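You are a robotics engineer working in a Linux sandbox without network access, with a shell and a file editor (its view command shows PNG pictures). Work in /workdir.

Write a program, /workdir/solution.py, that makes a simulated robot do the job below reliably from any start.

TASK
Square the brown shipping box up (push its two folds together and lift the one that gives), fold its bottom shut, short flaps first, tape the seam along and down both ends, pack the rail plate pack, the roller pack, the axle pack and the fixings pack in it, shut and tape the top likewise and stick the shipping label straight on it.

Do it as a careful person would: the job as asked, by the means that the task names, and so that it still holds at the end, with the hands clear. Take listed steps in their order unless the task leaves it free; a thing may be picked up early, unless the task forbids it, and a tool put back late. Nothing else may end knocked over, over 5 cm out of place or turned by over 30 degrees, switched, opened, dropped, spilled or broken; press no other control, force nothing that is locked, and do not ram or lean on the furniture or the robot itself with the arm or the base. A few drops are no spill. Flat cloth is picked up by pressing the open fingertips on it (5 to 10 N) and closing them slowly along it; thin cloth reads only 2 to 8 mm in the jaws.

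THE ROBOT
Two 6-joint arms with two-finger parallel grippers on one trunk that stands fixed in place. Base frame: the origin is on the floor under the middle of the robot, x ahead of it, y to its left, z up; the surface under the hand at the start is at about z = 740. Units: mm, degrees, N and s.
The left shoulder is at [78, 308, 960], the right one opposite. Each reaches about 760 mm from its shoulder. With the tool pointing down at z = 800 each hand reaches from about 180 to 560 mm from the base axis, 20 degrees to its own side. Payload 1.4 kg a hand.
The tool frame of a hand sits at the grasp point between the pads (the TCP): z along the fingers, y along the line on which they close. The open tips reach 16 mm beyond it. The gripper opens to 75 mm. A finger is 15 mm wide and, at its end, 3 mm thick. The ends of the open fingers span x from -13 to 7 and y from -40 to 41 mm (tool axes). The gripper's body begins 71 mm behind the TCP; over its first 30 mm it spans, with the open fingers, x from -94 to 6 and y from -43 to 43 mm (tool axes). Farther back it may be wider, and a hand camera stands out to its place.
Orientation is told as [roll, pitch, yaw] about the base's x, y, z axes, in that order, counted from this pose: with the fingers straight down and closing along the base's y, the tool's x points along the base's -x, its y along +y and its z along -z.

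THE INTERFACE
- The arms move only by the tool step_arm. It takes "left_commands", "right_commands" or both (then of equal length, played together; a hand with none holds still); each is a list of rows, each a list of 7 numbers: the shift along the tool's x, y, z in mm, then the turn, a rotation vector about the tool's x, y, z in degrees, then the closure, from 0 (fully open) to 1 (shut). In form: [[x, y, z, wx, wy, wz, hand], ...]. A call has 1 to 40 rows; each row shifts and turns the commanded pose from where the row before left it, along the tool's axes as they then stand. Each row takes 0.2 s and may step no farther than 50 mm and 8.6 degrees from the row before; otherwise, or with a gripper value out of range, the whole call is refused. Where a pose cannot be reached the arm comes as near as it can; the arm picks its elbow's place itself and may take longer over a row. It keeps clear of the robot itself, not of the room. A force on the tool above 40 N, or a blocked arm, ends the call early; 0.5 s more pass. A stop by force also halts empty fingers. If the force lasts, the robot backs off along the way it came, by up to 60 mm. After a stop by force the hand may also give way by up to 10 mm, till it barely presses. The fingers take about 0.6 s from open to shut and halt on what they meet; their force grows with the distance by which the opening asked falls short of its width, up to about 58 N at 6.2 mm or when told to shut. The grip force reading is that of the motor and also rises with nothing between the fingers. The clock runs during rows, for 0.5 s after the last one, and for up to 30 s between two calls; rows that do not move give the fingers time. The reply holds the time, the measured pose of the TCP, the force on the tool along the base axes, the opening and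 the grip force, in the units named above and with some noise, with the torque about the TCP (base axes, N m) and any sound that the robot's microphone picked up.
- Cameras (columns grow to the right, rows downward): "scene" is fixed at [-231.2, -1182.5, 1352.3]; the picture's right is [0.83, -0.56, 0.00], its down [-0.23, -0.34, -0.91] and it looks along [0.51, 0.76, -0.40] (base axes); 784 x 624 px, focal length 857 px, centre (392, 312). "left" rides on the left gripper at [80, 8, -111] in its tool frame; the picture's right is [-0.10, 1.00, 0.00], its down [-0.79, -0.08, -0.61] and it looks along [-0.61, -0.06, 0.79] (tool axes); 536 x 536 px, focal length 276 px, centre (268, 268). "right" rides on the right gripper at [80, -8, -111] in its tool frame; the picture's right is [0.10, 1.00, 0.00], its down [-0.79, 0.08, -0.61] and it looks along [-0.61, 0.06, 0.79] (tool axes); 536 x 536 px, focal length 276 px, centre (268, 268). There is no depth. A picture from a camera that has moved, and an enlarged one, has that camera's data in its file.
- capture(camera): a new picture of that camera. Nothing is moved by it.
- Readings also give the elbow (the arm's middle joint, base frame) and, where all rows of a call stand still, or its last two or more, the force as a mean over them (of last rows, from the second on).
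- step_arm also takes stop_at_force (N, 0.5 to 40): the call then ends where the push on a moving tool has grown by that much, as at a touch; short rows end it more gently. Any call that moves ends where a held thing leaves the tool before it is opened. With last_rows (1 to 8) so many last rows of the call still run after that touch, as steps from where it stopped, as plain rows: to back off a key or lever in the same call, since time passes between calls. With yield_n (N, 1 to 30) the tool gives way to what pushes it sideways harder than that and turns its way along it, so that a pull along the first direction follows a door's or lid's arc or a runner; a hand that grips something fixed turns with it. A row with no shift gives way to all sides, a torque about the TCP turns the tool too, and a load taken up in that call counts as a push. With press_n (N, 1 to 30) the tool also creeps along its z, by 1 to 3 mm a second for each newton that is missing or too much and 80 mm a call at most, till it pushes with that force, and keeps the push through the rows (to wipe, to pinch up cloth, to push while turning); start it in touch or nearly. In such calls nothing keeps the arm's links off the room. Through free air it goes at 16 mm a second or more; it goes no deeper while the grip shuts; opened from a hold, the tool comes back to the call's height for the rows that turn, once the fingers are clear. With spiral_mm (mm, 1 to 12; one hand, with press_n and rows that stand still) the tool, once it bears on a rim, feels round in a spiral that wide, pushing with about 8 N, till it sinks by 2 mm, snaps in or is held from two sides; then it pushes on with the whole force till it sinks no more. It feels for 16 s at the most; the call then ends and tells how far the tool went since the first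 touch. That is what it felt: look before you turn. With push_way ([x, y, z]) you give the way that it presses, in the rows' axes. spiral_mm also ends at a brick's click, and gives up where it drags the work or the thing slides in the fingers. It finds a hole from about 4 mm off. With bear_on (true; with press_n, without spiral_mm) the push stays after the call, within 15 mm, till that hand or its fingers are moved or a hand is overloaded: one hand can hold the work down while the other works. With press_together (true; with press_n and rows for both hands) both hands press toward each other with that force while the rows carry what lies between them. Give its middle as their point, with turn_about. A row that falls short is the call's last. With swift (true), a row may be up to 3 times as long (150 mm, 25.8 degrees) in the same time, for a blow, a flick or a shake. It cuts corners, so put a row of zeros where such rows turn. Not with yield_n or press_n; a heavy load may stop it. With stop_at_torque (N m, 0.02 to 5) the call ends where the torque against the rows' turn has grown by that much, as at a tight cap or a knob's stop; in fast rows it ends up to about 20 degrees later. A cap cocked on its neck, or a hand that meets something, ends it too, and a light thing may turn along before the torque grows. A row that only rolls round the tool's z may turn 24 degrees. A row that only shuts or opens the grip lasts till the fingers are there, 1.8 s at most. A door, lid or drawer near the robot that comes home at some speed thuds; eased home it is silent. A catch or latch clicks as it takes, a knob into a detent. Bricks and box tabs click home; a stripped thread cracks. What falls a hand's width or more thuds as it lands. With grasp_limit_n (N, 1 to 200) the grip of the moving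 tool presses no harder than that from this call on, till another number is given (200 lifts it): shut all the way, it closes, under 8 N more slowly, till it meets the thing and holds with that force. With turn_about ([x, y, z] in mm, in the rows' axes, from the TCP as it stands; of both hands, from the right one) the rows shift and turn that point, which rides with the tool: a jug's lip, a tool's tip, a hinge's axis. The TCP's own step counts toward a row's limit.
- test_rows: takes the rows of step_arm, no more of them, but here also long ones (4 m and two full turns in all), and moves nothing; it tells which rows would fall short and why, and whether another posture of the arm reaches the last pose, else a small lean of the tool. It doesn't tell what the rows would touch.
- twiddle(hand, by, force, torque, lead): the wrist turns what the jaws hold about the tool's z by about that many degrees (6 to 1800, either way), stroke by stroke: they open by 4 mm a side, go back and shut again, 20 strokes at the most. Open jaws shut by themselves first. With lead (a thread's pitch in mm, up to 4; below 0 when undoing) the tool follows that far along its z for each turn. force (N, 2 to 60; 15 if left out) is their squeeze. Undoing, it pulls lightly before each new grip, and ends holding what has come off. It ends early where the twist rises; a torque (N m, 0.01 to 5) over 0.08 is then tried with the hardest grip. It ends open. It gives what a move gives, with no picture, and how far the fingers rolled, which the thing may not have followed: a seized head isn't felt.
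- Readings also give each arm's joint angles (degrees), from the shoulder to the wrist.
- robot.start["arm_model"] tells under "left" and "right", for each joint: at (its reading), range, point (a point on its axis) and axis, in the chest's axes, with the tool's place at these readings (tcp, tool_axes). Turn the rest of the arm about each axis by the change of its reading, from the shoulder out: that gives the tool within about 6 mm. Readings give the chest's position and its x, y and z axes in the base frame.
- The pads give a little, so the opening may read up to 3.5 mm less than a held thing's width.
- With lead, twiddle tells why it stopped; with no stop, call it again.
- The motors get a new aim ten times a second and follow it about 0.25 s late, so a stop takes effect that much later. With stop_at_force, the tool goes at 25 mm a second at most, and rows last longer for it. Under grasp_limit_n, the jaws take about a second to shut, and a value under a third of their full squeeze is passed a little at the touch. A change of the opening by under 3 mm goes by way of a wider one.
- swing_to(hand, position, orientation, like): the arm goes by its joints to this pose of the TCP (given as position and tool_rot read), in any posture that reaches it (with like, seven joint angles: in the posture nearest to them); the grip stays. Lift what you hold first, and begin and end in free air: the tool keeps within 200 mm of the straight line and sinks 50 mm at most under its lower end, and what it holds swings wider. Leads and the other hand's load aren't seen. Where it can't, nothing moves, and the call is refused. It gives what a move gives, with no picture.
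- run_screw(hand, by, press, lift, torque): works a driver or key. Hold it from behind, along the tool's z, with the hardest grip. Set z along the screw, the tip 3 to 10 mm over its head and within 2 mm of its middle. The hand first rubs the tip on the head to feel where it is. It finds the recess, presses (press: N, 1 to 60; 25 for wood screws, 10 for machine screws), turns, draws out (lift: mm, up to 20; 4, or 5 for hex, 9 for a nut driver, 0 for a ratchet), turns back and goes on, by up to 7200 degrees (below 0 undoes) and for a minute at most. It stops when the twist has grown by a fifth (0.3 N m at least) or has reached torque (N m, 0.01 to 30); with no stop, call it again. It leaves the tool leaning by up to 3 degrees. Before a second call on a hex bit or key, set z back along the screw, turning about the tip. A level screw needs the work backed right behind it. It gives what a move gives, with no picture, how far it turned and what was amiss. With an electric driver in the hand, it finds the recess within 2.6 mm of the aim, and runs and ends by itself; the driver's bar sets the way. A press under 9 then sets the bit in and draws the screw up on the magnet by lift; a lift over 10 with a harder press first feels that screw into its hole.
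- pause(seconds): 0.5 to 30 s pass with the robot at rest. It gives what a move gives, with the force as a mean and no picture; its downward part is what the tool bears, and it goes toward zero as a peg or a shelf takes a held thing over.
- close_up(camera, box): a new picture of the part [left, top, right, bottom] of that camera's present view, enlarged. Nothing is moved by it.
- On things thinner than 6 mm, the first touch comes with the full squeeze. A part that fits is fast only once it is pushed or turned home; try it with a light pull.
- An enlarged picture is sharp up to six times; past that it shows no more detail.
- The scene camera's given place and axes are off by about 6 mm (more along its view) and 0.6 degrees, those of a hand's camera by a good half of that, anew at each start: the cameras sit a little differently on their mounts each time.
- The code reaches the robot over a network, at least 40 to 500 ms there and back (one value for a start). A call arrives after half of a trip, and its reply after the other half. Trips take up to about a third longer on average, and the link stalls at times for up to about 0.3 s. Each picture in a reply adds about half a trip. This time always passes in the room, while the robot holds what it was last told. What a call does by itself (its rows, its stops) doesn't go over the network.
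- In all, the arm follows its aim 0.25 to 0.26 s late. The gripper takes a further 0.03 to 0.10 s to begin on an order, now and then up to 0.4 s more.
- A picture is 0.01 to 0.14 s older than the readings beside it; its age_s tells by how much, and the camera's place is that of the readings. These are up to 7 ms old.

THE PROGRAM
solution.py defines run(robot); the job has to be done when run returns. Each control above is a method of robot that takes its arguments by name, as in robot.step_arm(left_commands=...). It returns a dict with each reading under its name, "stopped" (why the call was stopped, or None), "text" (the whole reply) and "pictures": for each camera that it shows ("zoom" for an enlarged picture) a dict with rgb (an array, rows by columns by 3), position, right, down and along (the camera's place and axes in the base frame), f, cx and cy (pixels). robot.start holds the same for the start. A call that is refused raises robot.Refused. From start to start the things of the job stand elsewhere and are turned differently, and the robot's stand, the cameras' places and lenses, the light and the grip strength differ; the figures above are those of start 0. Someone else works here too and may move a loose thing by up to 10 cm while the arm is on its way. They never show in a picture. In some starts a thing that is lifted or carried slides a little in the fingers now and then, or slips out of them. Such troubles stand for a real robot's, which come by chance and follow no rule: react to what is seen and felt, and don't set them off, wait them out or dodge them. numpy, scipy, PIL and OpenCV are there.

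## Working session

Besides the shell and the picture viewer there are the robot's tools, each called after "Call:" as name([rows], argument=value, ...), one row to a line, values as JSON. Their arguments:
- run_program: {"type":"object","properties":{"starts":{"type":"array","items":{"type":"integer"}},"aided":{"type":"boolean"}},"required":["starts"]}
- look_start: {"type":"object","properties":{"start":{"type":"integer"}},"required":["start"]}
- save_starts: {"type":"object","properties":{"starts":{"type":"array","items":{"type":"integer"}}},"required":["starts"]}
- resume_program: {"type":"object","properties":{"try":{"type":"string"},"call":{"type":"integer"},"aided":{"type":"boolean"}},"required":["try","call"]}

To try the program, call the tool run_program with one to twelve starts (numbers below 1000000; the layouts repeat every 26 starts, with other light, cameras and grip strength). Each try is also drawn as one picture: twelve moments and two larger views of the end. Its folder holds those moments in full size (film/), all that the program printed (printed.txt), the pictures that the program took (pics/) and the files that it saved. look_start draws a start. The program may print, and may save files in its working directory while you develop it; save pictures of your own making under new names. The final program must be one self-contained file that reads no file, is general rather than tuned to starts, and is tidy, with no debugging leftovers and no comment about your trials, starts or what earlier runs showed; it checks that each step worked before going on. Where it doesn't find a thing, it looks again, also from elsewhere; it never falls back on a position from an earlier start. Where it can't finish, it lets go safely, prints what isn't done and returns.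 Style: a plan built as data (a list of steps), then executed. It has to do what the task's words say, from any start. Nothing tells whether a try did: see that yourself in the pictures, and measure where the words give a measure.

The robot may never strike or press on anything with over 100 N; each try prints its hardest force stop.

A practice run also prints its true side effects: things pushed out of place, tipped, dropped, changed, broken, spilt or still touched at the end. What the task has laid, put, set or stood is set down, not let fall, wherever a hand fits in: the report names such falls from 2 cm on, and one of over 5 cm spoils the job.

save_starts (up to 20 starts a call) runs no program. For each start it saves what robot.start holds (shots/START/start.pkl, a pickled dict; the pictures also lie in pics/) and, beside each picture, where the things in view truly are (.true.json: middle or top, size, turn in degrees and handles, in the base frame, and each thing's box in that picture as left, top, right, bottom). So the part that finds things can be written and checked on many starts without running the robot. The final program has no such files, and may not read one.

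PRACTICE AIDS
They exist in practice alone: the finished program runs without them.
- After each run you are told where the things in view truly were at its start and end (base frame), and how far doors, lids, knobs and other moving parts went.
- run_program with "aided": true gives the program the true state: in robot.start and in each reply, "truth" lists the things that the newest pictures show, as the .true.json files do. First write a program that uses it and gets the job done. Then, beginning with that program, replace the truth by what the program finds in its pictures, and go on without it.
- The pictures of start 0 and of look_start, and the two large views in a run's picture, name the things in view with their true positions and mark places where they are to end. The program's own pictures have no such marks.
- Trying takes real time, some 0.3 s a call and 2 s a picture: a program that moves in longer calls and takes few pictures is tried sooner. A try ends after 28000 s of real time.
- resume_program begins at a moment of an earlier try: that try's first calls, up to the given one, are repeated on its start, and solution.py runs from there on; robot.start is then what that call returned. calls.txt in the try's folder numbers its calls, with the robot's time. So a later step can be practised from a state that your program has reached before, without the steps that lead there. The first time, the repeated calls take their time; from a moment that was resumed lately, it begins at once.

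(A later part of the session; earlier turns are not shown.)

```bash
cd /workdir && cat src/n_tape.py
```

```text
# ---------------------------------------------------------------- taping
# Upright, the gun can be worked only with the hand's camera toward its nose; so that the hand can take it that way round,
# it is first turned on the table with the other grip.

ROLLER, TAPE_LEG = 12.0, 49.0


def handle_grip(side, at, tilt):
    return pose((at, 36, 0), tool_axes((sin(tilt), 0, -cos(tilt)), side * EY))


WORKING_GRIP = handle_grip(-1, -190, 10)


def gun_load(grip):
    return Load("gun", grip, 4.5, (-115, 45, 0), GUN_BALLS)


def handle_up(gun):
    """The frame in which grips are given, for a gun that lies any way up."""
    return max((gun @ pose(36 * EY, turn(EX, angle)) @ pose(-36 * EY) for angle in (0, 90, 180)), key=lambda frame: frame[2, 2])


def expect_gun(job):
    scene, last = job.scene, job.scene.gun
    gun = fit_on_table([job.eyes.shoot(job.rig.right)], "gun", GUN_RED[not face_up(last):], [last], scene.blocks("gun", "table"))
    scene.gun = see_gun(job, roam=False) if gun is None else gun
    if strayed(last, scene.gun, 20, 8):
        raise Trouble("the tape gun is no longer where it was")


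def grip_handle(job, grip, force=200):
    rig, scene, right = job.rig, job.scene, job.rig.right
    rig.travel(right, handle_up(scene.gun) @ grip @ pose(-70 * EZ), scene.blocks(), 70)
    expect_gun(job)
    tool = handle_up(scene.gun) @ grip
    rig.move({right: rig.settle(right, tool @ pose(-45 * EZ)) @ tool}, rest=1)
    if not 14 < rig.grip(right, force) < 38:
        raise Trouble("the fingers have missed the tape gun's handle")


def release_handle(job, tool):
    job.rig.jaws(job.rig.right, 70)
    job.rig.move({job.rig.right: tool @ pose(-80 * EZ)}, rest=1)
    see_gun(job)


def sliding_grip(job, *goals):
    """The grip that suits the gun where it lies and at some goals, and its room."""
    blocks, found = job.scene.blocks("gun"), []
    stages = [(handle_up(gun), pose(-back * EZ)) for back in (0, 75) for gun in (job.scene.gun, *goals)]
    for side, tilts in ((1, (-20, 25, 44)), (-1, (-35, 0, 30))):
        numbers, room = best_posture(job.rig.right, lambda *grip: [(gun @ handle_grip(side, *grip) @ back, blocks) for gun, back in stages],
                                     [(-265, -200, -190 if side > 0 else -225), tilts], 70, tries=50)
        found.append((handle_grip(side, *numbers), room))
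    return max(found, key=lambda way: way[1])


def swing_handle_in(job):
    """Pushes the gun round by its handle or its nose, as far as the shut fingertips reach, so that the handle comes toward the robot."""
    rig, scene, right = job.rig, job.scene, job.rig.right
    pivot, blocks = apply(scene.gun, (-120, 52, 0)), scene.blocks()
    away = wrap(heading(scene.gun[:3, 0]) - heading(pivot - ARM_BASE["right"]))

    def pushing(gun, up, *lean):
        tip = apply(gun, point) + up * EZ
        return tip_at(tip, turn(EZ, heading(tip - ARM_BASE["right"])) @ pointing(*lean))

    for most, point in itertools.product((50, 30, 12), ((-255, 36, 0), (-4, 3, 0))):
        guns = [pose(pivot, turn(EZ, -np.sign(away) * angle)) @ shifted(scene.gun, -pivot) for angle in np.linspace(-20, min(most, abs(away)), 7)]
        stages = [(guns[-1], 0, scene.blocks("gun") + [(guns[-1] @ pose(level(HUB)), vec(46, 46, 25))]), (guns[0], 0, blocks), (guns[0], 70, blocks)]
        lean, room = best_posture(right, lambda *lean: [(pushing(gun, up, *lean), near) for gun, up, near in stages],
                                  [(-10, 25, 65), (-25, 0, 25), (-25, 90, 205)], tries=50)
        if room > 0:
            break
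    else:
        raise Trouble("the tape gun is out of reach")
    rig.travel(right, pushing(guns[0], 70, *lean), blocks, 0)
    scene.gun = guns[-1]
    rig.move({right: [pushing(gun, -6, *lean) for gun in (*guns, guns[-2])] + [pushing(guns[-2], 70, *lean)]}, speed=50, rest=1)
    rig.travel(right, lookout(right), scene.blocks())
    see_gun(job, [job.eyes.shoot(arm) for arm in (None, right)])


def slide_gun(job, goal):
    """Slides and turns the gun on the table."""
    rig, scene, right = job.rig, job.scene, job.rig.right
    for _ in range(5):
        if sliding_grip(job)[1] > -4:
            break
        swing_handle_in(job)
    grip, room = sliding_grip(job, goal)
    if room < -8:
        raise Trouble("the tape gun is out of reach")
    grip_handle(job, grip)
    scene.gun, tool = goal, handle_up(goal) @ grip
    rig.move({right: tool}, rest=2)
    rig.settle(right, tool)
    release_handle(job, tool)


def room_for_gun(scene, gun):
    return clearances(moved_balls(gun, GUN_BALLS), scene.blocks("gun", "table")).min() - 20


def turn_gun_over(job, lane):
    """Lifts the gun by the very end of its handle, so loosely that it swings down, and lays it down the other way up."""
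    rig, scene, right = job.rig, job.scene, job.rig.right
    grip = handle_grip(-1, -270, 0)
    grip_handle(job, grip, 12)
    tool, scene.gun = handle_up(scene.gun) @ grip, lane @ flat_pose(582, 13, GUN_HEIGHT, 10)

    def lifting(share):
        return pose(tool[:3, 3] + share * (270 * EZ + 70 * tool[:3, 0]), turn(lane[:3, 1], -15 * share ** 3) @ tool[:3, :3])

    def laying(angle, up=0):
        held = apply(scene.gun @ pose(rot=turn(EY, angle)), grip[:3, 3]) + (up - 20 * (1 - cos(angle))) * EZ
        return pose(held, (scene.gun @ handle_grip(1, 0, 0.6 * angle))[:3, :3])

    rig.move({right: [lifting(share) for share in (0.4, 0.7, 1)]}, rest=3)
    rig.move({right: laying(85, 45)}, rest=2)
    rig.move({right: [laying(angle) for angle in range(80, -1, -10)]}, rest=1)
    release_handle(job, laying(0))


def right_gun(job):
    """Lays a gun that has fallen back on its plate; there is a free lane for that, out from the arm's base."""
    scene = job.scene
    if face_up(scene.gun):
        return
    lane = first_with_room([flat_pose(*ARM_BASE["right"][:2], TABLE, yaw) for yaw in (-30, -36, -42)],
                           lambda lane: room_for_gun(scene, lane @ flat_pose(585, 107, GUN_HEIGHT, 65) @ GUN_OVER))
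    if scene.gun[2, 2] > -0.5:
        slide_gun(job, lane @ pose(420 * EX, turn(EX, 40)) @ pose(25 * EY) @ GUN_ON_EDGE)
    if scene.gun[2, 2] < -0.5:
        slide_gun(job, lane @ flat_pose(585, 107, GUN_HEIGHT, 65) @ GUN_OVER)
    if scene.gun[2, 2] < -0.5:
        turn_gun_over(job, lane)
    if scene.gun[2, 2] < 0.9:
        raise Trouble("the tape gun does not lie on its plate")


def room_to_take(job, gun):
    tool, blocks = gun @ WORKING_GRIP, job.scene.blocks("gun")
    return posture_room(job.rig.right, [(stage, blocks) for stage in (tool, tool @ pose(-70 * EZ), shifted(tool, 90 * EZ))], 70)


def take_gun(job):
    rig, scene, right = job.rig, job.scene, job.rig.right
    right_gun(job)
    if room_to_take(job, scene.gun) < 4:
        places = sorted(itertools.product(range(365, 486, 20), range(-595, -454, 20), (30, 40, 50, 60)), key=lambda place: norm(vec(*place) - (425, -535, 40)))
        slide_gun(job, first_with_room([flat_pose(x, y, TABLE + GUN_HEIGHT, yaw) @ pose(-WORKING_GRIP[:3, 3]) for x, y, yaw in places if x > scene.front_edge + 30],
                                       lambda gun: room_for_gun(scene, gun), lambda gun: room_to_take(job, gun) - 6))
    grip_handle(job, WORKING_GRIP)
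    right.load = gun_load(WORKING_GRIP)
    rig.move({right: shifted(scene.gun @ WORKING_GRIP, 90 * EZ)}, rest=1)


def check_gun_in_hand(job):
    right = job.rig.right
    grip = find_in_hand(job.eyes.shoot(right), "gun", GUN_RED, right.load.grip)
    if grip is None:
        raise Trouble("the tape gun has slipped")
    right.load = gun_load(grip)
    if strayed(grip, WORKING_GRIP, 25, 8):
        raise Trouble("the tape gun has turned in the fingers")


def lay_gun_down(job):
    rig, scene, right = job.rig, job.scene, job.rig.right
    tool = scene.gun @ pose(right.load.grip[:3, 3], WORKING_GRIP[:3, :3])
    rig.travel(right, shifted(tool, (70 + 3 * gap(right.load.grip, WORKING_GRIP)[1]) * EZ), scene.blocks("gun"))
    rig.move({right: tool}, speed=60, rest=1)
    right.load = Load()
    rig.move({right: tool}, rest=2)
    rig.jaws(right, 70)
    rig.move({right: tool @ pose(-80 * EZ)}, rest=1)
    see_gun(job)


def roller_pose(along, height, tilt, aside=0):
    """The upright gun's pose in the box's frame."""
    nose, blade = -EZ * cos(tilt) - EX * sin(tilt), EX * cos(tilt) - EZ * sin(tilt)
    return pose((along, aside, height), np.column_stack([nose, blade, np.cross(nose, blade)]))


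class Stroke:
    """Leads the gun's roller along the seam's plane and keeps it straight."""

    def __init__(self, job):
        self.rig, self.scene, self.trim = job.rig, job.scene, np.zeros(4)

    def tool(self, along, height, tilt, aside=0):
        axes = from_rotvec(self.trim[1:]) @ roller_pose(along, height, tilt)[:3, :3]
        return self.scene.box.frame @ pose((along, self.trim[0] + aside, height), axes) @ self.rig.right.load.grip

    def roll(self, *stages, also=()):
        """Each stage is a place along the box, a height, a tilt, and the force along the box and upward; tells where the roller is."""
        right, frame, path = self.rig.right, self.scene.box.frame, []
        gun = inverse(right.load.grip)
        for along, height, tilt, push, lift in stages:
            path.append(right.pressing(self.tool(along, height, tilt), frame[:3, :3] @ (push, 0, lift), gun[:3, 3]))
        self.rig.move({right: path, **dict(also)}, speed=50, spin=20, rest=1)
        asked, got = (inverse(frame) @ tool @ gun for tool in (self.tool(*stages[-1][:3]), self.rig.at(right)))
        askew = to_rotvec(from_rotvec(-self.trim[1:]) @ asked[:3, :3] @ got[:3, :3].T)
        self.trim = np.clip(self.trim * (0.6, 0.85, 0.85, 0.85) + 0.6 * vec(-got[1, 3], *askew), -10, 10)
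        return got[:3, 3]


def hold_seam(job):
    """The open left fingers press both long flaps down."""
    rig, box, left = job.rig, job.scene.box, job.rig.left

    def over(height, along, lean):
        return box.frame @ tip_at((along, 0, box.top + height), pointing(lean, 0, -90))

    manner = choose(left, lambda *manner: [(over(75, *manner), job.scene.blocks("gun", "box"))], [(-75, -60, -55), (24, 28, 45)], 70, tries=30)
    rig.travel(left, over(75, *manner), job.scene.blocks("gun"), 70)
    trim = rig.settle(left, over(75, *manner))
    rig.move({left: trim @ over(42, *manner)})
    left.opening = 44
    rig.move({left: left.pressing(trim @ over(0, *manner), -15 * EZ)}, rest=2)
    box.upper.update(far=90.0, near=90.0)


def gun_tilt(along):
    return ramp(-along, (-130, -15, 125), (10, 5, -54))


def way_off(box):
    """The stages in which the roller leaves the left end wall, so that the tape parts on the blade."""
    wall, low = END_WALL + ROLLER, box.top - TAPE_LEG
    return [(-wall, low, -54), (-wall - 50, low, -35), (-wall - 78, low + 58, -20, -50)]


def pinning_pose(box, height, along, across, *lean):
    return box.frame @ touching(vec(along, across, box.top + height), EZ, pointing(*lean))


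def swept_by_stroke(rig, box):
    """The balls of the right arm and the gun on their way, and those of the poses asked for, which the robot keeps the left arm's off."""
    arm, flawless = Arm("right", rig.right.errors, gun_load(WORKING_GRIP)), Arm("right", 0 * USUAL_ERRORS)
    stages = [((along, box.top + ROLLER, gun_tilt(along)), down) for along, down in ((25, 7), (-20, 7), (-70, 7), (-100, 7), (-128, 7), (-150, 3))]
    true, asked = [], []
    for stage, down in stages + [(stage, 0) for stage in way_off(box)]:
        tool = box.frame @ roller_pose(*stage) @ WORKING_GRIP
        command = arm.read_pose(arm.against_load(arm.pressing(tool, -down * EZ, inverse(WORKING_GRIP)[:3, 3]), GIVE + FLEX))
        true.append(arm.shape(tool, 20)[0])
        asked.append(flawless.shape(command, 20)[0])
    return np.vstack(true), moved_balls(rig.left.base @ pose(-ARM_BASE["left"]), np.vstack(asked))


def plan_pinning(job, box, tries):
    """Where and how the left hand can hold the box down beside the seam while the gun passes, and its room."""
    left, (swept, asked) = job.rig.left, swept_by_stroke(job.rig, box)
    blocks = job.scene.blocks("box", "gun") + box.blocks(far=90, near=90)

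    def cases(*pin):
        yield left.pressing(pinning_pose(box, 0, *pin), -14 * EZ), [], asked
        yield from ((pinning_pose(box, height, *pin), blocks, swept) for height in (0, 25))

    return best_posture(left, cases, [(-50, -25, 40), (50, 64, 76), (0, 30, 50), (-48, -30, 0), (-120, -30, 120)], tries=tries)


def roll_tape_on(job):
    """Rolls the tape up the right end wall, along the seam and down the left end wall, and cuts it there."""
    rig, scene, box = job.rig, job.scene, job.scene.box
    left, right = rig.arms
    stroke, blocks = Stroke(job), scene.blocks("box", "gun") + box.blocks(far=90, near=90)
    wall, top, low = END_WALL + ROLLER, box.top + ROLLER, box.top - TAPE_LEG
    pin, room = plan_pinning(job, box, 200)
    if room < -5:
        raise Trouble("the left hand has no room to hold the box")

    def pinning(height):
        return pinning_pose(box, height, *pin)

    hold_seam(job)
    rig.travel(right, stroke.tool(wall + 45, low + 10, 10), blocks)
    check_gun_in_hand(job)
    box = expect_box(job)
    stroke.roll((wall + 15, low, 10, 0, 0))
    check_gun_in_hand(job)
    stroke.roll((wall + 10, low, 10, 0, 0))
    stroke.roll((wall, low, 10, -5, 0))
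    job.manages(check_gun_in_hand)
    felt = stroke.roll((wall, top - 40, 10, -5, 0))[0]
    for height in (-17, *range(-5, 40, 6)):
        if stroke.roll((wall, top + height, 10, -5, 0))[0] < felt - 6:
            break
    else:
        raise Trouble("the roller does not climb the box's edge")
    if stroke.roll((108, top, 10, 0, 0), (108, top, 10, 0, -7))[2] < top - 8:
        raise Trouble("the roller has missed the top of the box")
    for along in (85, 55, 25):
        stroke.roll((along, top, gun_tilt(along), 0, -7))
    rig.move({left: [rig.at(left), shifted(rig.at(left), 30 * EZ)]})
    rig.travel(left, pinning(25), blocks, 0)
    rig.move({left: [pinning(0), left.pressing(pinning(0), -12 * EZ)]}, speed=70)
    job.manages(check_gun_in_hand)
    for along in (-10, -45, -80, -110, -128):
        stroke.roll((along, top, gun_tilt(along), 0, -7))
    for along in (-140, -148, -156, -164):
        if stroke.roll((along, top - 8, -54, 0, -3))[2] < top - 9:
            break
    else:
        raise Trouble("the roller does not get over the box's far end")
    bracing = {left: left.pressing(pinning(0), -16 * EZ - 3.5 * box.frame[:3, 0])}
    too_high = 0.0
    for down, push in ((22, 0), (22, 0), (24, 4.5), (36, 4.5), (TAPE_LEG + 2, 4.5)):
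        too_high += stroke.roll((-wall, box.top - down - too_high, -54, push, -push / 4), also=bracing if push else ())[2] - box.top + down
        if too_high > 30:
            raise Trouble("the roller does not go down the box's far end")
    rig.move({right: [stroke.tool(*stage) for stage in way_off(box)], left: left.pressing(pinning(0), -12 * EZ)})
    rig.move({left: [pinning(0), pinning(25)]})


def taped(pictures, box):
    """Whether pictures show a strip that differs from the card on both its sides, along both halves of the seam and down both ends."""
    stretches = [(box.frame, [(u * end, 0, box.top + 2) for u in range(10, 115, 8)]) for end in (1, -1)]
    stretches += [(box.flap(side, 0), [(CARD + 1, 0, -down) for down in range(4, 30, 3)]) for side in SIDES]

    def shows(picture, frame, line):
        points = apply(frame, [np.add(line, v * EY) for v in (-45, -11, 11, 45)])
        seen = picture.sees(points.reshape(-1, 3), box.blocks(far=90, near=90)).reshape(4, -1).all(axis=0)
        shades = np.log(sample(picture.rgb, picture.project(points)[0]) + 5)
        differs = np.linalg.norm(shades[1:3] - shades[::3].mean(axis=0), axis=2).min(axis=0) > 0.08
        return np.mean(seen & differs) > 0.65

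    return all(any(shows(picture, *stretch) for picture in pictures) for stretch in stretches)


def seam_is_taped(job):
    box = job.scene.box
    pictures = [peer(job, arm, apply(box.frame, (90 * arm.outward, 0, box.top)), arm.outward * box.frame[:3, 0] + 0.8 * EZ) for arm in job.rig.arms]
    box = see_box(job, pictures + [job.eyes.shoot()])
    return any(taped(pictures + more, box) for more in views(job, []))


def taping_rooms(job, drift):
    """Measures of the room for taping the box at a place or, if it is yet to drift away from the robot, behind it."""
    scene, box, moved = job.scene, job.scene.box, pose(drift * EY)
    ends = [moved @ roller_pose(*stage) for stage in ((END_WALL + 60, box.top - TAPE_LEG, 10), *way_off(box)[1:])]
    gun, blocks = np.vstack([moved_balls(end, GUN_BALLS) for end in ends]), scene.blocks("box", "table", "gun")
    return (lambda place: clearances(moved_balls(place, gun), blocks).min() - 5,
            lambda place: posture_room(job.rig.right, [(place @ end @ WORKING_GRIP, blocks) for end in ends], 20),
            lambda place: plan_pinning(job, box.moved(place @ moved), 50)[1] - 3)


def set_box_askew(job, drift):
    """Puts the box where, and turned so that, one hand can work along its seam while the other holds it."""
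    scene, box = job.scene, job.scene.box
    places = box_places(scene, (380, -160, ramp(scene.front_edge, (295, 365), (-53, -47))), range(-45, 31, 15), (0, -4, -8, 4))
    carry_box(job, first_with_room(places, lambda place: carry_stages(scene, box, place, False)[1] - 6, *taping_rooms(job, drift),
                                   lambda place: plan_carry(job, box, place, False)[2]))


def tape_seam(job):
    upper = job.scene.box.upper
    if min(upper["far"], upper["near"]) > 80 and seam_is_taped(job):
        return
    for name in LONG_POSTURES:
        if upper[name] < 35:
            fold_long_flap(job, name)
    if min(room(job.scene.box.frame) for room in taping_rooms(job, 0)) < 5:
        set_box_askew(job, 0)
    take_gun(job)
    roll_tape_on(job)
    lay_gun_down(job)
    if not seam_is_taped(job):
        raise Trouble("the tape does not run along the whole seam and down both ends")
```

```bash
cd /workdir && cat src/o_label.py && cat src/b_body.py
```

```text
# ---------------------------------------------------------------- the label

LABEL_PLACE, PINCH = vec(0, -44), 16.0  # its middle on the box's top, and how far the fingertips reach onto it
LABEL_SHAPE = CUBE[::2] * (*LABEL / 2, 0)


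def pinch_pose(point, dip, manner):
    """The fingers, one above the other, point along x and dip by an angle; the manner tells which is on top and how they are swung aside."""
    side, swing = manner
    return tip_at(point, turn(EY, dip) @ turn(EZ, swing) @ tool_axes(EX, side * EZ))


def peeling_pose(scene, back, up, manner):
    return scene.feeder @ pinch_pose((PINCH - LABEL[0] / 2 - back, 0, LABEL_HEIGHT + up), 22, manner)


def laying_pose(box, angle, up, manner):
    """The label's free end lies where it is to stick, and the pinched end is raised by an angle."""
    free = LABEL[0] - PINCH
    return box.frame @ pinch_pose((*LABEL_PLACE + (LABEL[0] / 2 - 5 - free * cos(angle), 0), box.top + free * sin(angle) + up), 37, manner)


def plan_pinch(job, box):
    """The room that the left hand has to bring the label onto the box, and the best manner of pinching it."""
    blocks = job.scene.blocks("box", "label") + box.blocks()

    def room(manner):
        stages = [peeling_pose(job.scene, *stage, manner) for stage in ((45, 8), (0, 0), (-20, 90))]
        stages += [laying_pose(box, *stage, manner) for stage in ((7, 0), (45, 50))]
        return min(20 + manner[0], posture_room(job.rig.left, [(tool, blocks) for tool in stages], 30)) - abs(manner[1]) / 5

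    return max((room(manner), manner) for manner in itertools.product((1, -1), range(-30, 31, 10)))


def peel_label(job, manner):
    rig, scene, left = job.rig, job.scene, job.rig.left
    last = scene.feeder
    rig.travel(left, peeling_pose(scene, 45, 8, manner), scene.blocks(), 30)
    scene.feeder = seek(job, "label", job.eyes.look(apply(last, LABEL_SHAPE + LABEL_HEIGHT * EZ)), lambda pictures: find_feeder(pictures, last, scene.table), roam=False)
    if strayed(last, scene.feeder, 15, 6):
        raise Trouble("the label is no longer where it was")
    trim = rig.settle(left, peeling_pose(scene, 35, 2, manner))
    rig.move({left: trim @ peeling_pose(scene, 0, 0, manner)}, speed=50, rest=1)
    rig.grip(left, 200)
    rig.move({left: [trim @ peeling_pose(scene, *stage, manner) for stage in ((-3, 15), (-10, 35), (-20, 65), (-20, 100))]}, speed=30, rest=1)
    left.load = Load("label", pinch_pose(PINCH * EX, 0, manner), balls=[(x, y, -x / 4, 14) for x in (30, 55, 80, 105) for y in (-26, 0, 26)])


def label_in_fingers(job):
    """The frame of the label's free end, with x along it."""
    left, third = job.rig.left, LABEL[0] / 3
    pinched = job.rig.at(left) @ inverse(left.load.grip)

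    def joints(numbers):
        frames = [pinched @ flat_pose(*numbers[:4])]
        for bend in (*numbers[4:], 0):
            frames.append(frames[-1] @ pose(third * EX, turn(EY, bend)))
        return frames

    def shape(numbers):
        return [apply(frame, (LABEL_SHAPE + LABEL[0] / 2 * EX) * (1 / 3, 1, 1)) for frame in joints(numbers)[:3]]

    guess = (0, 0, 0, 0, 12, 4)
    numbers, borne, _ = fit(job.eyes.look(np.vstack(shape(guess)), cameras=(None, job.rig.right)), "white", shape, guess, (4, 4, 2, 3, 8, 4), (12, 7, 4, 3))
    if borne < 0.4:
        raise Trouble("the label is not in the fingers")
    return joints(numbers)[-1]


def stick_label(job):
    """The left hand peels the label off and lays it down from its free end; the right one pins that end, then dabs it all on."""
    rig, scene = job.rig, job.scene
    left, right = rig.arms
    if plan_pinch(job, scene.box)[0] < 4:
        carry_box(job, first_with_room(box_places(scene, (380, -200, -62), range(-80, 1, 20), (0, -10, -20)),
                                       lambda place: plan_pinch(job, scene.box.moved(place))[0],
                                       lambda place: plan_carry(job, scene.box, place, False)[2]))
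    manner = plan_pinch(job, scene.box)[1]

    def dabbing(along, up, *lean):
        return scene.box.frame @ touching(vec(*LABEL_PLACE + (along, 0), scene.box.top + up), EZ, pointing(*lean))

    def dab(along):
        rig.move({right: [dabbing(along, 20, *lean), dabbing(along, 0, *lean), right.pressing(dabbing(along, 0, *lean), -7 * EZ)]}, speed=60, rest=2)

    laying = left.shape(laying_pose(scene.box, 7, 0, manner))[0]
    lean = choose(right, lambda *lean: [(dabbing(42, 0, *lean), scene.blocks(), laying), (dabbing(-40, 0, *lean), scene.blocks())],
                  [(-40, -20, -5), (-10, 10, 30), (-90, -60, 0)])
    rig.travel(right, lookout(right), scene.blocks(), 0)
    peel_label(job, manner)
    rig.travel(left, laying_pose(scene.box, 45, 50, manner), scene.blocks("label"))
    rig.travel(right, dabbing(95, 80, *lean), scene.blocks("label"))
    box = see_box(job)
    end = inverse(box.frame) @ laying_pose(box, 45, 50, manner) @ inverse(rig.aim[left]) @ label_in_fingers(job)
    trim = box.frame @ flat_pose(end[0, 3], LABEL_PLACE[1], 0, 0) @ inverse(box.frame @ flat_pose(*end[:2, 3], 0, heading(end[:3, 1]) - 90))
    rig.move({left: [trim @ laying_pose(box, *stage, manner) for stage in ((45, 30), (45, 0), (35, 0), (25, 0), (15, 0), (7, 0))]}, speed=35, rest=1)
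    dab(42)
    left.load = Load()
    rig.jaws(left, 10)
    rig.move({left: [shifted(rig.aim[left], box.frame[:3, :3] @ way) for way in ((-24, 0, 0), (-59, 0, 18))]}, speed=30)
    rig.travel(left, lookout(left, 1), scene.blocks("label"))
    for last, along in ((42, 0), (0, -40)):
        rig.move({right: [dabbing(last, 0, *lean), dabbing(last, 20, *lean)]})
        dab(along)
    rig.move({right: [dabbing(-40, 0, *lean), dabbing(-40, 60, *lean)]}, rest=1)


def check_label(job):
    box = see_box(job)
    wanted = box.frame @ pose((*LABEL_PLACE, box.top))
    found = seek(job, "label", job.eyes.look(apply(wanted, LABEL_SHAPE)), lambda pictures: fit_on_table(pictures, "white", [LABEL_SHAPE], [wanted], (), (30, 14, 6, 3)))
    if strayed(wanted, found, 30, 8):
        raise Trouble("the label is not straight")


# ---------------------------------------------------------------- the arms
# Joints: base, shoulder, elbow, wrist pitch, wrist yaw, roll; both arms are counted in the same sense.

ARM_BASE = {"left": vec(60, 300, 960), "right": vec(60, -300, 960)}
SHOULDER_OUT, UPPER_ARM, FOREARM, FOREARM_RISE, WRIST_LINK = 20.0, 264.0, 245.0, 60.0, 74.0
WRIST_IN_TOOL = vec(-44.0, 0.0, -166.3)
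TIP = vec(-1, 0, 16)
JOINT_LOW = vec(-148, -88, 31, -88, -88, -118)  # with a straighter elbow the force readings run wild
JOINT_HIGH = vec(148, 118, 175, 88, 88, 118)
JOINT_ZERO = vec(0, 0, 90, 0, 0, 0)
ARM_CHAIN = [(vec(0, 0, 0), EZ), (vec(SHOULDER_OUT, 0, 0), EY), (vec(0, 0, UPPER_ARM), EY),
             (vec(FOREARM, 0, FOREARM_RISE), EY), (vec(WRIST_LINK, 0, 0), EZ), (vec(0, 0, 0), EX)]
TOOL_ON_WRIST = pose((166.3, 0, -44.0), np.array([[0, 0, 1.0], [0, 1, 0], [-1, 0, 0]]))
GIVE = np.degrees(1 / vec(80, 80, 80, 10, 10, 10))  # degrees per N m by which a joint trails its command
MOST_LEAD = 88.0  # an arm that trails its command by much more counts as blocked
FLEX = vec(0, 0.09, 0.04, 0.85, 0.85, 0.85)  # degrees per N m by which a link bends, unseen by the readings
USUAL_ERRORS = vec(0, -0.4, 0.2, *np.zeros(7), -1, *np.zeros(7))

# An arm is a set of balls: x, y, z in the tool frame, and radius.
FINGER_BALLS = np.array([(3, 1, 13, 3), (-6, 1, 13, 3), (2, 2, -5, 5), (-22, 2, -5, 5), (0, 6, -25, 8),
                         (-42, 5, -25, 8), (-3, 13, -46, 11), (-48, 13, -46, 11), (-86, 4, -46, 9)], float)
HAND_BALLS = np.array([(-44, 0, -90, 35), (-44, 0, -128, 33), (-44, 0, -166, 37), (-20, 35, -66, 16),
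                       (-20, -35, -66, 16), (-68, 35, -66, 16), (-68, -35, -66, 16), (88, 0, -120, 19),
                       (55, 0, -110, 9), (20, 0, -100, 9)], float)
FINGER_COUNT = 2 * len(FINGER_BALLS)
HAND_COUNT = FINGER_COUNT + len(HAND_BALLS)
ARM_COUNT = HAND_COUNT + 13


def solve_joints(tool):
    """Joint angles for a tool pose, given from the arm's base, and how far the arm is from full stretch."""
    wrist = apply(tool, WRIST_IN_TOOL)
    base = heading(wrist)
    plane = turn(EZ, base)
    along = plane.T @ tool[:3, 2]
    yaw = math.degrees(math.asin(min(1.0, max(-1.0, along[1]))))
    dip = wrap(heading((along[0], -along[2])) - 45) + 45
    out = math.hypot(wrist[0], wrist[1]) - SHOULDER_OUT - WRIST_LINK * cos(dip)
    up = wrist[2] + WRIST_LINK * sin(dip)
    span, fore = math.hypot(out, up), math.hypot(FOREARM, FOREARM_RISE)
    used = min(max(span, 20.0), UPPER_ARM + fore - 0.01)
    inner = math.degrees(math.acos((UPPER_ARM ** 2 + used ** 2 - fore ** 2) / (2 * UPPER_ARM * used)))
    shoulder = heading((up, out)) - inner
    fore_dip = heading((FOREARM, FOREARM_RISE)) - heading(vec(out, up) - UPPER_ARM * vec(sin(shoulder), cos(shoulder)))
    roll_frame = (plane @ turn(EY, dip) @ turn(EZ, yaw)).T @ tool[:3, 1]
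    joints = vec(base, shoulder, 90 + fore_dip - shoulder, dip - fore_dip, yaw, heading(roll_frame[1:]))
    return joints, UPPER_ARM + fore - span


def chain(base, joints):
    """Tool pose, and a point and the direction of each joint's axis."""
    m, points, axes = base, [], []
    for (offset, axis), angle in zip(ARM_CHAIN, joints - JOINT_ZERO):
        m = m @ pose(offset, from_rotvec(axis * angle))
        points.append(m[:3, 3])
        axes.append(m[:3, :3] @ axis)
    return m @ TOOL_ON_WRIST, np.array(points), np.array(axes)


def torques(points, axes, at, force):
    """Torque (N m) about each joint of a force that acts at a point."""
    return np.sum(np.cross(at - points, force) * axes, axis=1) / 1000


def sag(joints):
    """How far the links bend under their own weight."""
    tool, points, axes = chain(np.eye(4), joints)
    masses = [(6, 7, apply(tool, (-38, 0, -95))), (4, 4, points[4]), (3, 6.5, points[3]), (2, 11.5, points[2])]
    total = np.zeros(6)
    for count, weight, at in masses:
        arm = at - points[:count]
        total[:count] += weight * (arm[:, 0] * axes[:count, 1] - arm[:, 1] * axes[:count, 0]) / 1000
    return FLEX * total


class Load:
    """What a hand holds. The grip is the tool's pose in the thing's frame, in which its centre and balls are given too."""

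    def __init__(self, name=None, grip=np.eye(4), weight=0.0, centre=(0, 0, 0), balls=()):
        self.name, self.grip, self.weight = name, grip, weight
        self.centre, self.balls = apply(inverse(grip), centre), moved_balls(inverse(grip), np.reshape(balls, (-1, 4)))


class Arm:
    """One arm. Its errors are: six joint offsets, the shift and tilt of its base, and those of its camera."""

    def __init__(self, side, errors=USUAL_ERRORS, load=None):
        self.side, self.outward = side, -1.0 if side == "left" else 1.0
        self.opening, self.load = 75.0, load or Load()
        self.set_errors(errors)

    def set_errors(self, errors):
        self.errors = errors
        self.base = pose(ARM_BASE[self.side]) @ small_pose(errors[6:12])
        self.stand = [(self.base @ shifted(frame, -ARM_BASE[self.side]), half) for frame, half in STAND_BLOCKS[:2]]

    def joints(self, tool):
        return solve_joints(inverse(self.base) @ tool)[0]

    def tool(self, joints):
        return chain(self.base, joints)[0]

    def unwound(self, tool):
        """A pose, rolled back a little if it takes the last joint too near its limit."""
        roll = self.joints(tool)[5] - self.errors[5]
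        back = np.sign(roll) * ramp(abs(roll) - JOINT_HIGH[5], (-8, 12), (0, -20))
        return tool @ pose(WRIST_IN_TOOL, turn(EZ, back)) @ pose(-WRIST_IN_TOOL)

    def true_pose(self, read):
        joints = solve_joints(shifted(read, -ARM_BASE[self.side]))[0] + self.errors[:6]
        return self.tool(joints + sag(joints))

    def read_pose(self, true):
        joints = self.joints(true)
        return chain(pose(ARM_BASE[self.side]), np.clip(joints - sag(joints) - self.errors[:6], JOINT_LOW, JOINT_HIGH))[0]

    def strain(self, tool, force, at):
        """The joint angles at a pose, and their torques when a point of the tool exerts a force."""
        joints = self.joints(tool)
        _, points, axes = chain(self.base, joints)
        return joints, torques(points, axes, apply(tool, at), np.asarray(force, float))

    def pressing(self, tool, force, at=TIP):
        """The pose to ask for so that the soft arm, standing at the tool pose, exerts a force with one of its points."""
        joints, torque = self.strain(tool, force, at)
        lead = GIVE * torque
        return self.tool(joints + lead / max(1.0, gap(tool, self.tool(joints + lead))[0] / MOST_LEAD))

    def against_load(self, tool, give):
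        """The pose that results where each joint yields to lifting the load by so many degrees per N m."""
        if not self.load.weight:
            return tool
        joints, torque = self.strain(tool, self.load.weight * EZ, self.load.centre)
        return self.tool(joints + give * torque)

    def shape(self, tool, opening=None):
        """The balls of the arm (fingers, hand, links, load), and the room left to its limits and to itself."""
        joints, slack = solve_joints(inverse(self.base) @ tool)
        _, points, axes = chain(self.base, joints)
        shoulder, elbow, pitch, wrist = points[1:5]
        finger = FINGER_BALLS + (0, (self.opening if opening is None else opening) / 2, 0, 0)
        hand = np.vstack([np.stack([finger, finger * (1, -1, 1, 1)], axis=1).reshape(-1, 4), HAND_BALLS])
        bend = elbow + turn(axes[1], joints[1] + joints[2] - 90) @ EZ * FOREARM_RISE
        elbow_motor = bend + 26 * unit(pitch - bend) + 8 * unit(elbow - bend) - 37 * axes[1]
        links = [(*(wrist + 55 * axes[4]), 34), (*(wrist + 82 * axes[4]), 35), (*pitch, 42), (*elbow_motor, 41)]
        links += [(*(pitch + share * (bend - pitch)), 34) for share in (0.25, 0.5, 0.75, 1.0)]
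        links += [(*(elbow + share * (shoulder - elbow)), radius)
                  for share, radius in ((0, 50), (0.3, 38), (0.55, 38), (0.8, 40), (1, 50))]
        balls = np.vstack([moved_balls(tool, hand), links, moved_balls(tool, self.load.balls)])
        carried = np.delete(balls, np.s_[HAND_COUNT:ARM_COUNT], axis=0)
        read = joints - self.errors[:6]
        spare = min(np.delete(read - JOINT_LOW, 2).min(), np.min(JOINT_HIGH - read), slack / 2 - 2, norm(level(wrist - points[0])) / 2 - 45,
                    between(carried, np.array(links[-4:])) - 10, clearances(balls[:HAND_COUNT + 3], self.stand).min() / 2 - 4)
        return balls, float(spare)


# ---------------------------------------------------------------- room
# Everything that is not an arm is a block: a pose and three half sizes.

def moved_balls(frame, balls):
    return np.column_stack([apply(frame, balls[:, :3]), balls[:, 3]])


def between(some, others):
    """Room between two sets of balls."""
    return float(np.min(np.linalg.norm(some[:, None, :3] - others[:, :3], axis=2) - some[:, 3:] - others[:, 3]))


def block(frame, low, high):
    low, high = vec(*low), vec(*high)
    return frame @ pose((low + high) / 2), (high - low) / 2


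def speckle(solid):
    """Balls of no size all over a block."""
    frame, half = solid
    grid = np.stack(np.meshgrid(*[np.linspace(-size, size, int(size / 13) + 2) for size in half], 0), axis=-1).reshape(-1, 4)
    return moved_balls(frame, grid[np.any(np.abs(grid[:, :3]) > half - 0.01, axis=1)])


def clearances(balls, blocks):
    """Room between each ball and the nearest block; below zero inside one."""
    if not blocks:
        return np.full(len(balls), 999.0)
    frames, halves = np.array([b[0] for b in blocks]), np.array([b[1] for b in blocks])
    beyond = np.abs((balls[None, :, :3] - frames[:, None, :3, 3]) @ frames[:, :3, :3]) - halves[:, None]
    return (np.linalg.norm(np.maximum(beyond, 0), axis=2) + np.minimum(beyond.max(axis=2), 0)).min(axis=0) - balls[:, 3]


TABLE_BLOCK = block(np.eye(4), (-300, -1500, 0), (1500, 1500, TABLE))
STAND_BLOCKS = [block(np.eye(4), (-400, -450, 800), (160, 450, 862)), block(np.eye(4), (-400, -450, 0), (115, 450, 800)),
                block(np.eye(4), (-60, -35, 0), (15, 35, 1700))]
```

```bash
cd /workdir && cat src/c_rig.py
```

```text
# ---------------------------------------------------------------- moving

class Trouble(Exception):
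    """A step did not go as it should."""


def tip_at(point, axes, at=TIP):
    """The tool pose that has these axes and puts one of the tool's points at a place."""
    return pose(np.asarray(point, float) - axes @ at, axes)


def posture_room(arm, cases, opening, enough=-1e9):
    """The least room over cases of a tool pose, blocks and maybe the other arm's balls; the fingertips may touch."""
    least = 99.0
    for tool, blocks, *others in cases:
        balls, spare = arm.shape(tool, opening)
        room = clearances(balls, blocks)
        least = min(least, 2 * spare, room[FINGER_COUNT:ARM_COUNT].min(), 2 * room[8:FINGER_COUNT].min() + 18, 4 * room[4:8].min() + 40,
                    *(between(balls, other) - 10 for other in others))
        if least < enough:
            break
    return least


def best_posture(arm, cases, spans, opening=0.0, tries=100):
    """Seeks the numbers whose cases leave an arm ample room; spans holds the least, the usual and the most of each."""
    chance, (low, usual, high) = np.random.default_rng(0), np.array(spans, float).T

    def merit(numbers, enough=-1e9):
        oddness = 4 * norm((numbers - usual) / (high - low))
        return min(30, posture_room(arm, cases(*numbers), opening, enough + oddness)) - oddness

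    found = []
    for numbers in [usual] + sorted(chance.uniform(low, high, (tries, len(low))), key=lambda seed: -merit(seed, -40))[:2]:
        best = merit(numbers)
        for spread in np.linspace(0.16, 0.01, tries):
            trial = np.clip(numbers + (high - low) * chance.normal(0, spread, len(low)) * (chance.random(len(low)) < 0.6), low, high)
            gained = merit(trial, best)
            if gained > best:
                numbers, best = trial, gained
        found.append((numbers, best))
    return max(found, key=lambda pair: pair[1])


def choose(arm, cases, spans, opening=0.0, tries=100):
    numbers, room = best_posture(arm, cases, spans, opening, tries)
    if room < -8:
        raise Trouble("the %s arm has no room for this" % arm.side)
    return numbers


class Rig:
    """Moves the arms. Poses given to it and by it are true ones; it turns them into what the motors read."""

    def __init__(self, robot):
        self.robot, self.reply = robot, robot.pause(seconds=0.5)
        self.left, self.right = self.arms = Arm("left"), Arm("right")
        self.command, self.aim, self.squeeze, self.adrift, self.chance = {}, {}, {}, set(), np.random.default_rng(0)
        for arm in self.arms:
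            arm.opening = self.width(arm)
            self.squeeze[arm] = self.reply[arm.side + "_finger_force"] > 8
            self.take_over(arm)

    def other(self, arm):
        return self.right if arm is self.left else self.left

    def read(self, arm):
        roll, pitch, yaw = self.reply[arm.side + "_tool_rot"]
        return pose(self.reply[arm.side + "_position"], turn(EZ, yaw) @ turn(EY, pitch) @ turn(EX, roll) @ TOOL_DOWN)

    def at(self, arm):
        return arm.against_load(arm.true_pose(self.read(arm)), -FLEX)

    def tip(self, arm):
        return apply(self.at(arm), TIP)

    def force(self, arm):
        return vec(*self.reply[arm.side + "_wrist_force"])

    def width(self, arm):
        return self.reply[arm.side + "_width"]

    def take_over(self, arm):
        self.aim[arm] = self.at(arm)
        self.command[arm] = arm.against_load(self.read(arm), GIVE)

    def anchor(self, arm):
        """Rows count from the last command, which a stop leaves uncertain; a swing makes it known again."""
        angles = Rotation.from_matrix(self.command[arm][:3, :3] @ TOOL_DOWN).as_euler("xyz", degrees=True)
        self.adrift.discard(arm)
        self.reply = self.robot.swing_to(hand=arm.side, position=self.command[arm][:3, 3].tolist(), orientation=angles.tolist(),
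                                         like=self.reply[arm.side + "_joint angles"])

    def wait(self, seconds):
        self.reply = self.robot.pause(seconds=seconds)

    def rows(self, arm, poses):
        """Rows that lead an arm through poses, and the commands before and after each."""
        commands, rows = [self.command[arm]], []
        closure = 1.0 if self.squeeze[arm] else min(1.0, max(0.0, 1 - arm.opening / 75))
        for tool in poses:
            step = inverse(commands[-1]) @ arm.read_pose(arm.against_load(tool, GIVE + FLEX))
            six = np.append(step[:3, 3], to_rotvec(step[:3, :3]))
            six /= max(1.0, norm(six[:3]) / 49.5, norm(six[3:]) / 8.5)
            rows.append([float(value) for value in six] + [closure])
            commands.append(commands[-1] @ small_pose(six))
        return rows, commands

    def in_steps(self, paths, speed, spin):
        """The paths of the arms, cut into equally many rows."""
        paths = {arm: [self.aim[arm]] + (path if isinstance(path, list) else [path]) for arm, path in paths.items()}
        length = max(len(path) for path in paths.values())
        paths = {arm: path + path[-1:] * (length - len(path)) for arm, path in paths.items()}
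        fine = {arm: [] for arm in paths}
        for i in range(1, length):
            gaps = np.max([gap(path[i - 1], path[i]) for path in paths.values()], axis=0)
            count = max(1, math.ceil(max(gaps / (0.2 * speed, 0.2 * spin))))
            for arm, path in paths.items():
                fine[arm] += [blend(path[i - 1], path[i], (k + 1) / count) for k in range(count)]
        return fine

    def move(self, paths, speed=100.0, spin=30.0, rest=0, **options):
        """Leads arms along straight lines through poses; paths maps each arm to a pose or a list of them."""
        fine = {arm: path + path[-1:] * rest for arm, path in self.in_steps(paths, speed, spin).items()}
        for first in range(0, max(len(path) for path in fine.values()), 40):
            plans = {arm: self.rows(arm, path[first:first + 40]) for arm, path in fine.items()}
            self.reply = self.robot.step_arm(**{arm.side + "_commands": rows for arm, (rows, _) in plans.items()}, **options)
            stop, short = self.reply["stopped"], re.search(r"out of reach.*?row (\d+)", self.reply["text"])
            for arm, (rows, commands) in plans.items():
                done = int(short[1]) if short else len(rows)
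                self.command[arm], self.aim[arm] = commands[done], fine[arm][first + done - 1]
            for arm in self.arms if stop else ():
                if "(%s hand): the held thing left" % arm.side in stop:
                    arm.load = Load()
                self.take_over(arm)
            if stop or short:
                self.adrift.update(self.arms)
                raise Trouble(stop or "a pose was out of reach")

    def jaws(self, arm, opening, rest=2):
        arm.opening, self.squeeze[arm] = opening, False
        self.move({arm: self.aim[arm]}, rest=rest)

    def grip(self, arm, force):
        """Shuts the jaws on something and tells their width."""
        self.squeeze[arm] = True
        self.move({arm: self.aim[arm]}, rest=4, grasp_limit_n=force)
        arm.opening = self.width(arm)
        return arm.opening

    def settle(self, arm, goal):
        """Makes up for what a free hand trails by; returns that correction, to be put before later poses."""
        trim = goal @ inverse(self.at(arm)) @ self.aim[arm] @ inverse(goal)
        if gap(trim @ goal, goal)[0] > 25:
            raise Trouble("a hand is held back by something")
        self.move({arm: trim @ goal}, speed=40, rest=1)
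        return trim

    def room(self, arm, tool, blocks, others=None):
        """The least room that an arm has at a pose."""
        balls, spare = arm.shape(tool)
        room = min(4 * spare, clearances(balls, blocks).min())
        return room if others is None else min(room, between(balls, others) - 15)

    def route(self, arm, goal, blocks, margin=18.0):
        """Joint angles along a free way to a goal, or None."""
        others = self.other(arm).shape(self.at(self.other(arm)))[0]
        ends = [self.aim[arm], goal]
        rooms = [self.room(arm, end, blocks, others) for end in ends]
        if rooms[1] < -5:
            return None

        def roomy(tool):
            room = self.room(arm, tool, blocks, others)
            return room >= margin or any(room >= there - 3 + 0.15 * np.dot(gap(tool, end), (1, 2)) for end, there in zip(ends, rooms))

        def spread(a, b):
            return [a + (b - a) * share for share in np.linspace(0, 1, int(np.max(np.abs(b - a) * (3, 3, 3, 2, 2, 1)) / 7) + 2)[1:]]

        def free(a, b):
            points = spread(a, b)
            return all(roomy(arm.tool(joints)) for joints in points[::-4] + points)

        def straightened(way):
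            for i in range(len(way) - 2, 0, -1):
                if free(way[i - 1], way[i + 1]):
                    del way[i]
            return way[:1] + [joints for a, b in zip(way, way[1:]) for joints in spread(a, b)]

        trees, chance = [[[arm.joints(end)]] for end in ends], self.chance
        for attempt in range(-1, 240):
            side = attempt % 2
            way = trees[side][0]
            if attempt >= 0:
                way = trees[side][0 if attempt < 8 else chance.integers(len(trees[side]))]
                tool = arm.tool(way[-1])
                if attempt < 8:
                    step = arm.joints(shifted(tool, (60 * EZ, 130 * EZ, -70 * tool[:3, 2], 200 * EZ - 60 * EX)[attempt // 2]))
                else:
                    step = way[-1] + chance.uniform(0, 0.6) * (trees[1 - side][0][0] - way[-1]) + chance.normal(0, 18, 6) - (0, 10, 0, 0, 0, 0)
                if not free(way[-1], step):
                    continue
                way = way + [step]
                trees[side].append(way)
            for rest in sorted(trees[1 - side], key=lambda other: norm(other[-1] - way[-1]))[:3]:
                if free(way[-1], rest[-1]):
                    return straightened(rest + way[::-1] if side else way + rest[::-1])
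        return None

    def travel(self, arm, goal, blocks, opening=None):
        """Takes one arm through free air to a pose."""
        if opening is not None:
            arm.opening, self.squeeze[arm] = opening, False
        way = self.route(arm, goal, blocks) or self.route(arm, goal, blocks, margin=6.0)
        if way is None:
            raise Trouble("there is no free way for the %s arm" % arm.side)
        poses, row = [arm.tool(joints) for joints in way], (32, 6.5) if arm.load.weight else (46, 8)
        marks = np.cumsum([0] + [max(np.divide(gap(a, b), row)) + 1e-6 for a, b in zip(poses, poses[1:])])
        stops = np.append(np.linspace(0, marks[-1], math.ceil(marks[-1]) + 1)[1:-1], (max(0, marks[-1] - 0.3), marks[-1]))
        self.move({arm: [arm.tool(vec(*(np.interp(stop, marks, angles) for angles in np.transpose(way)))) for stop in stops]}, 247, 42.4, rest=1)
        if arm in self.adrift:
            self.anchor(arm)
```

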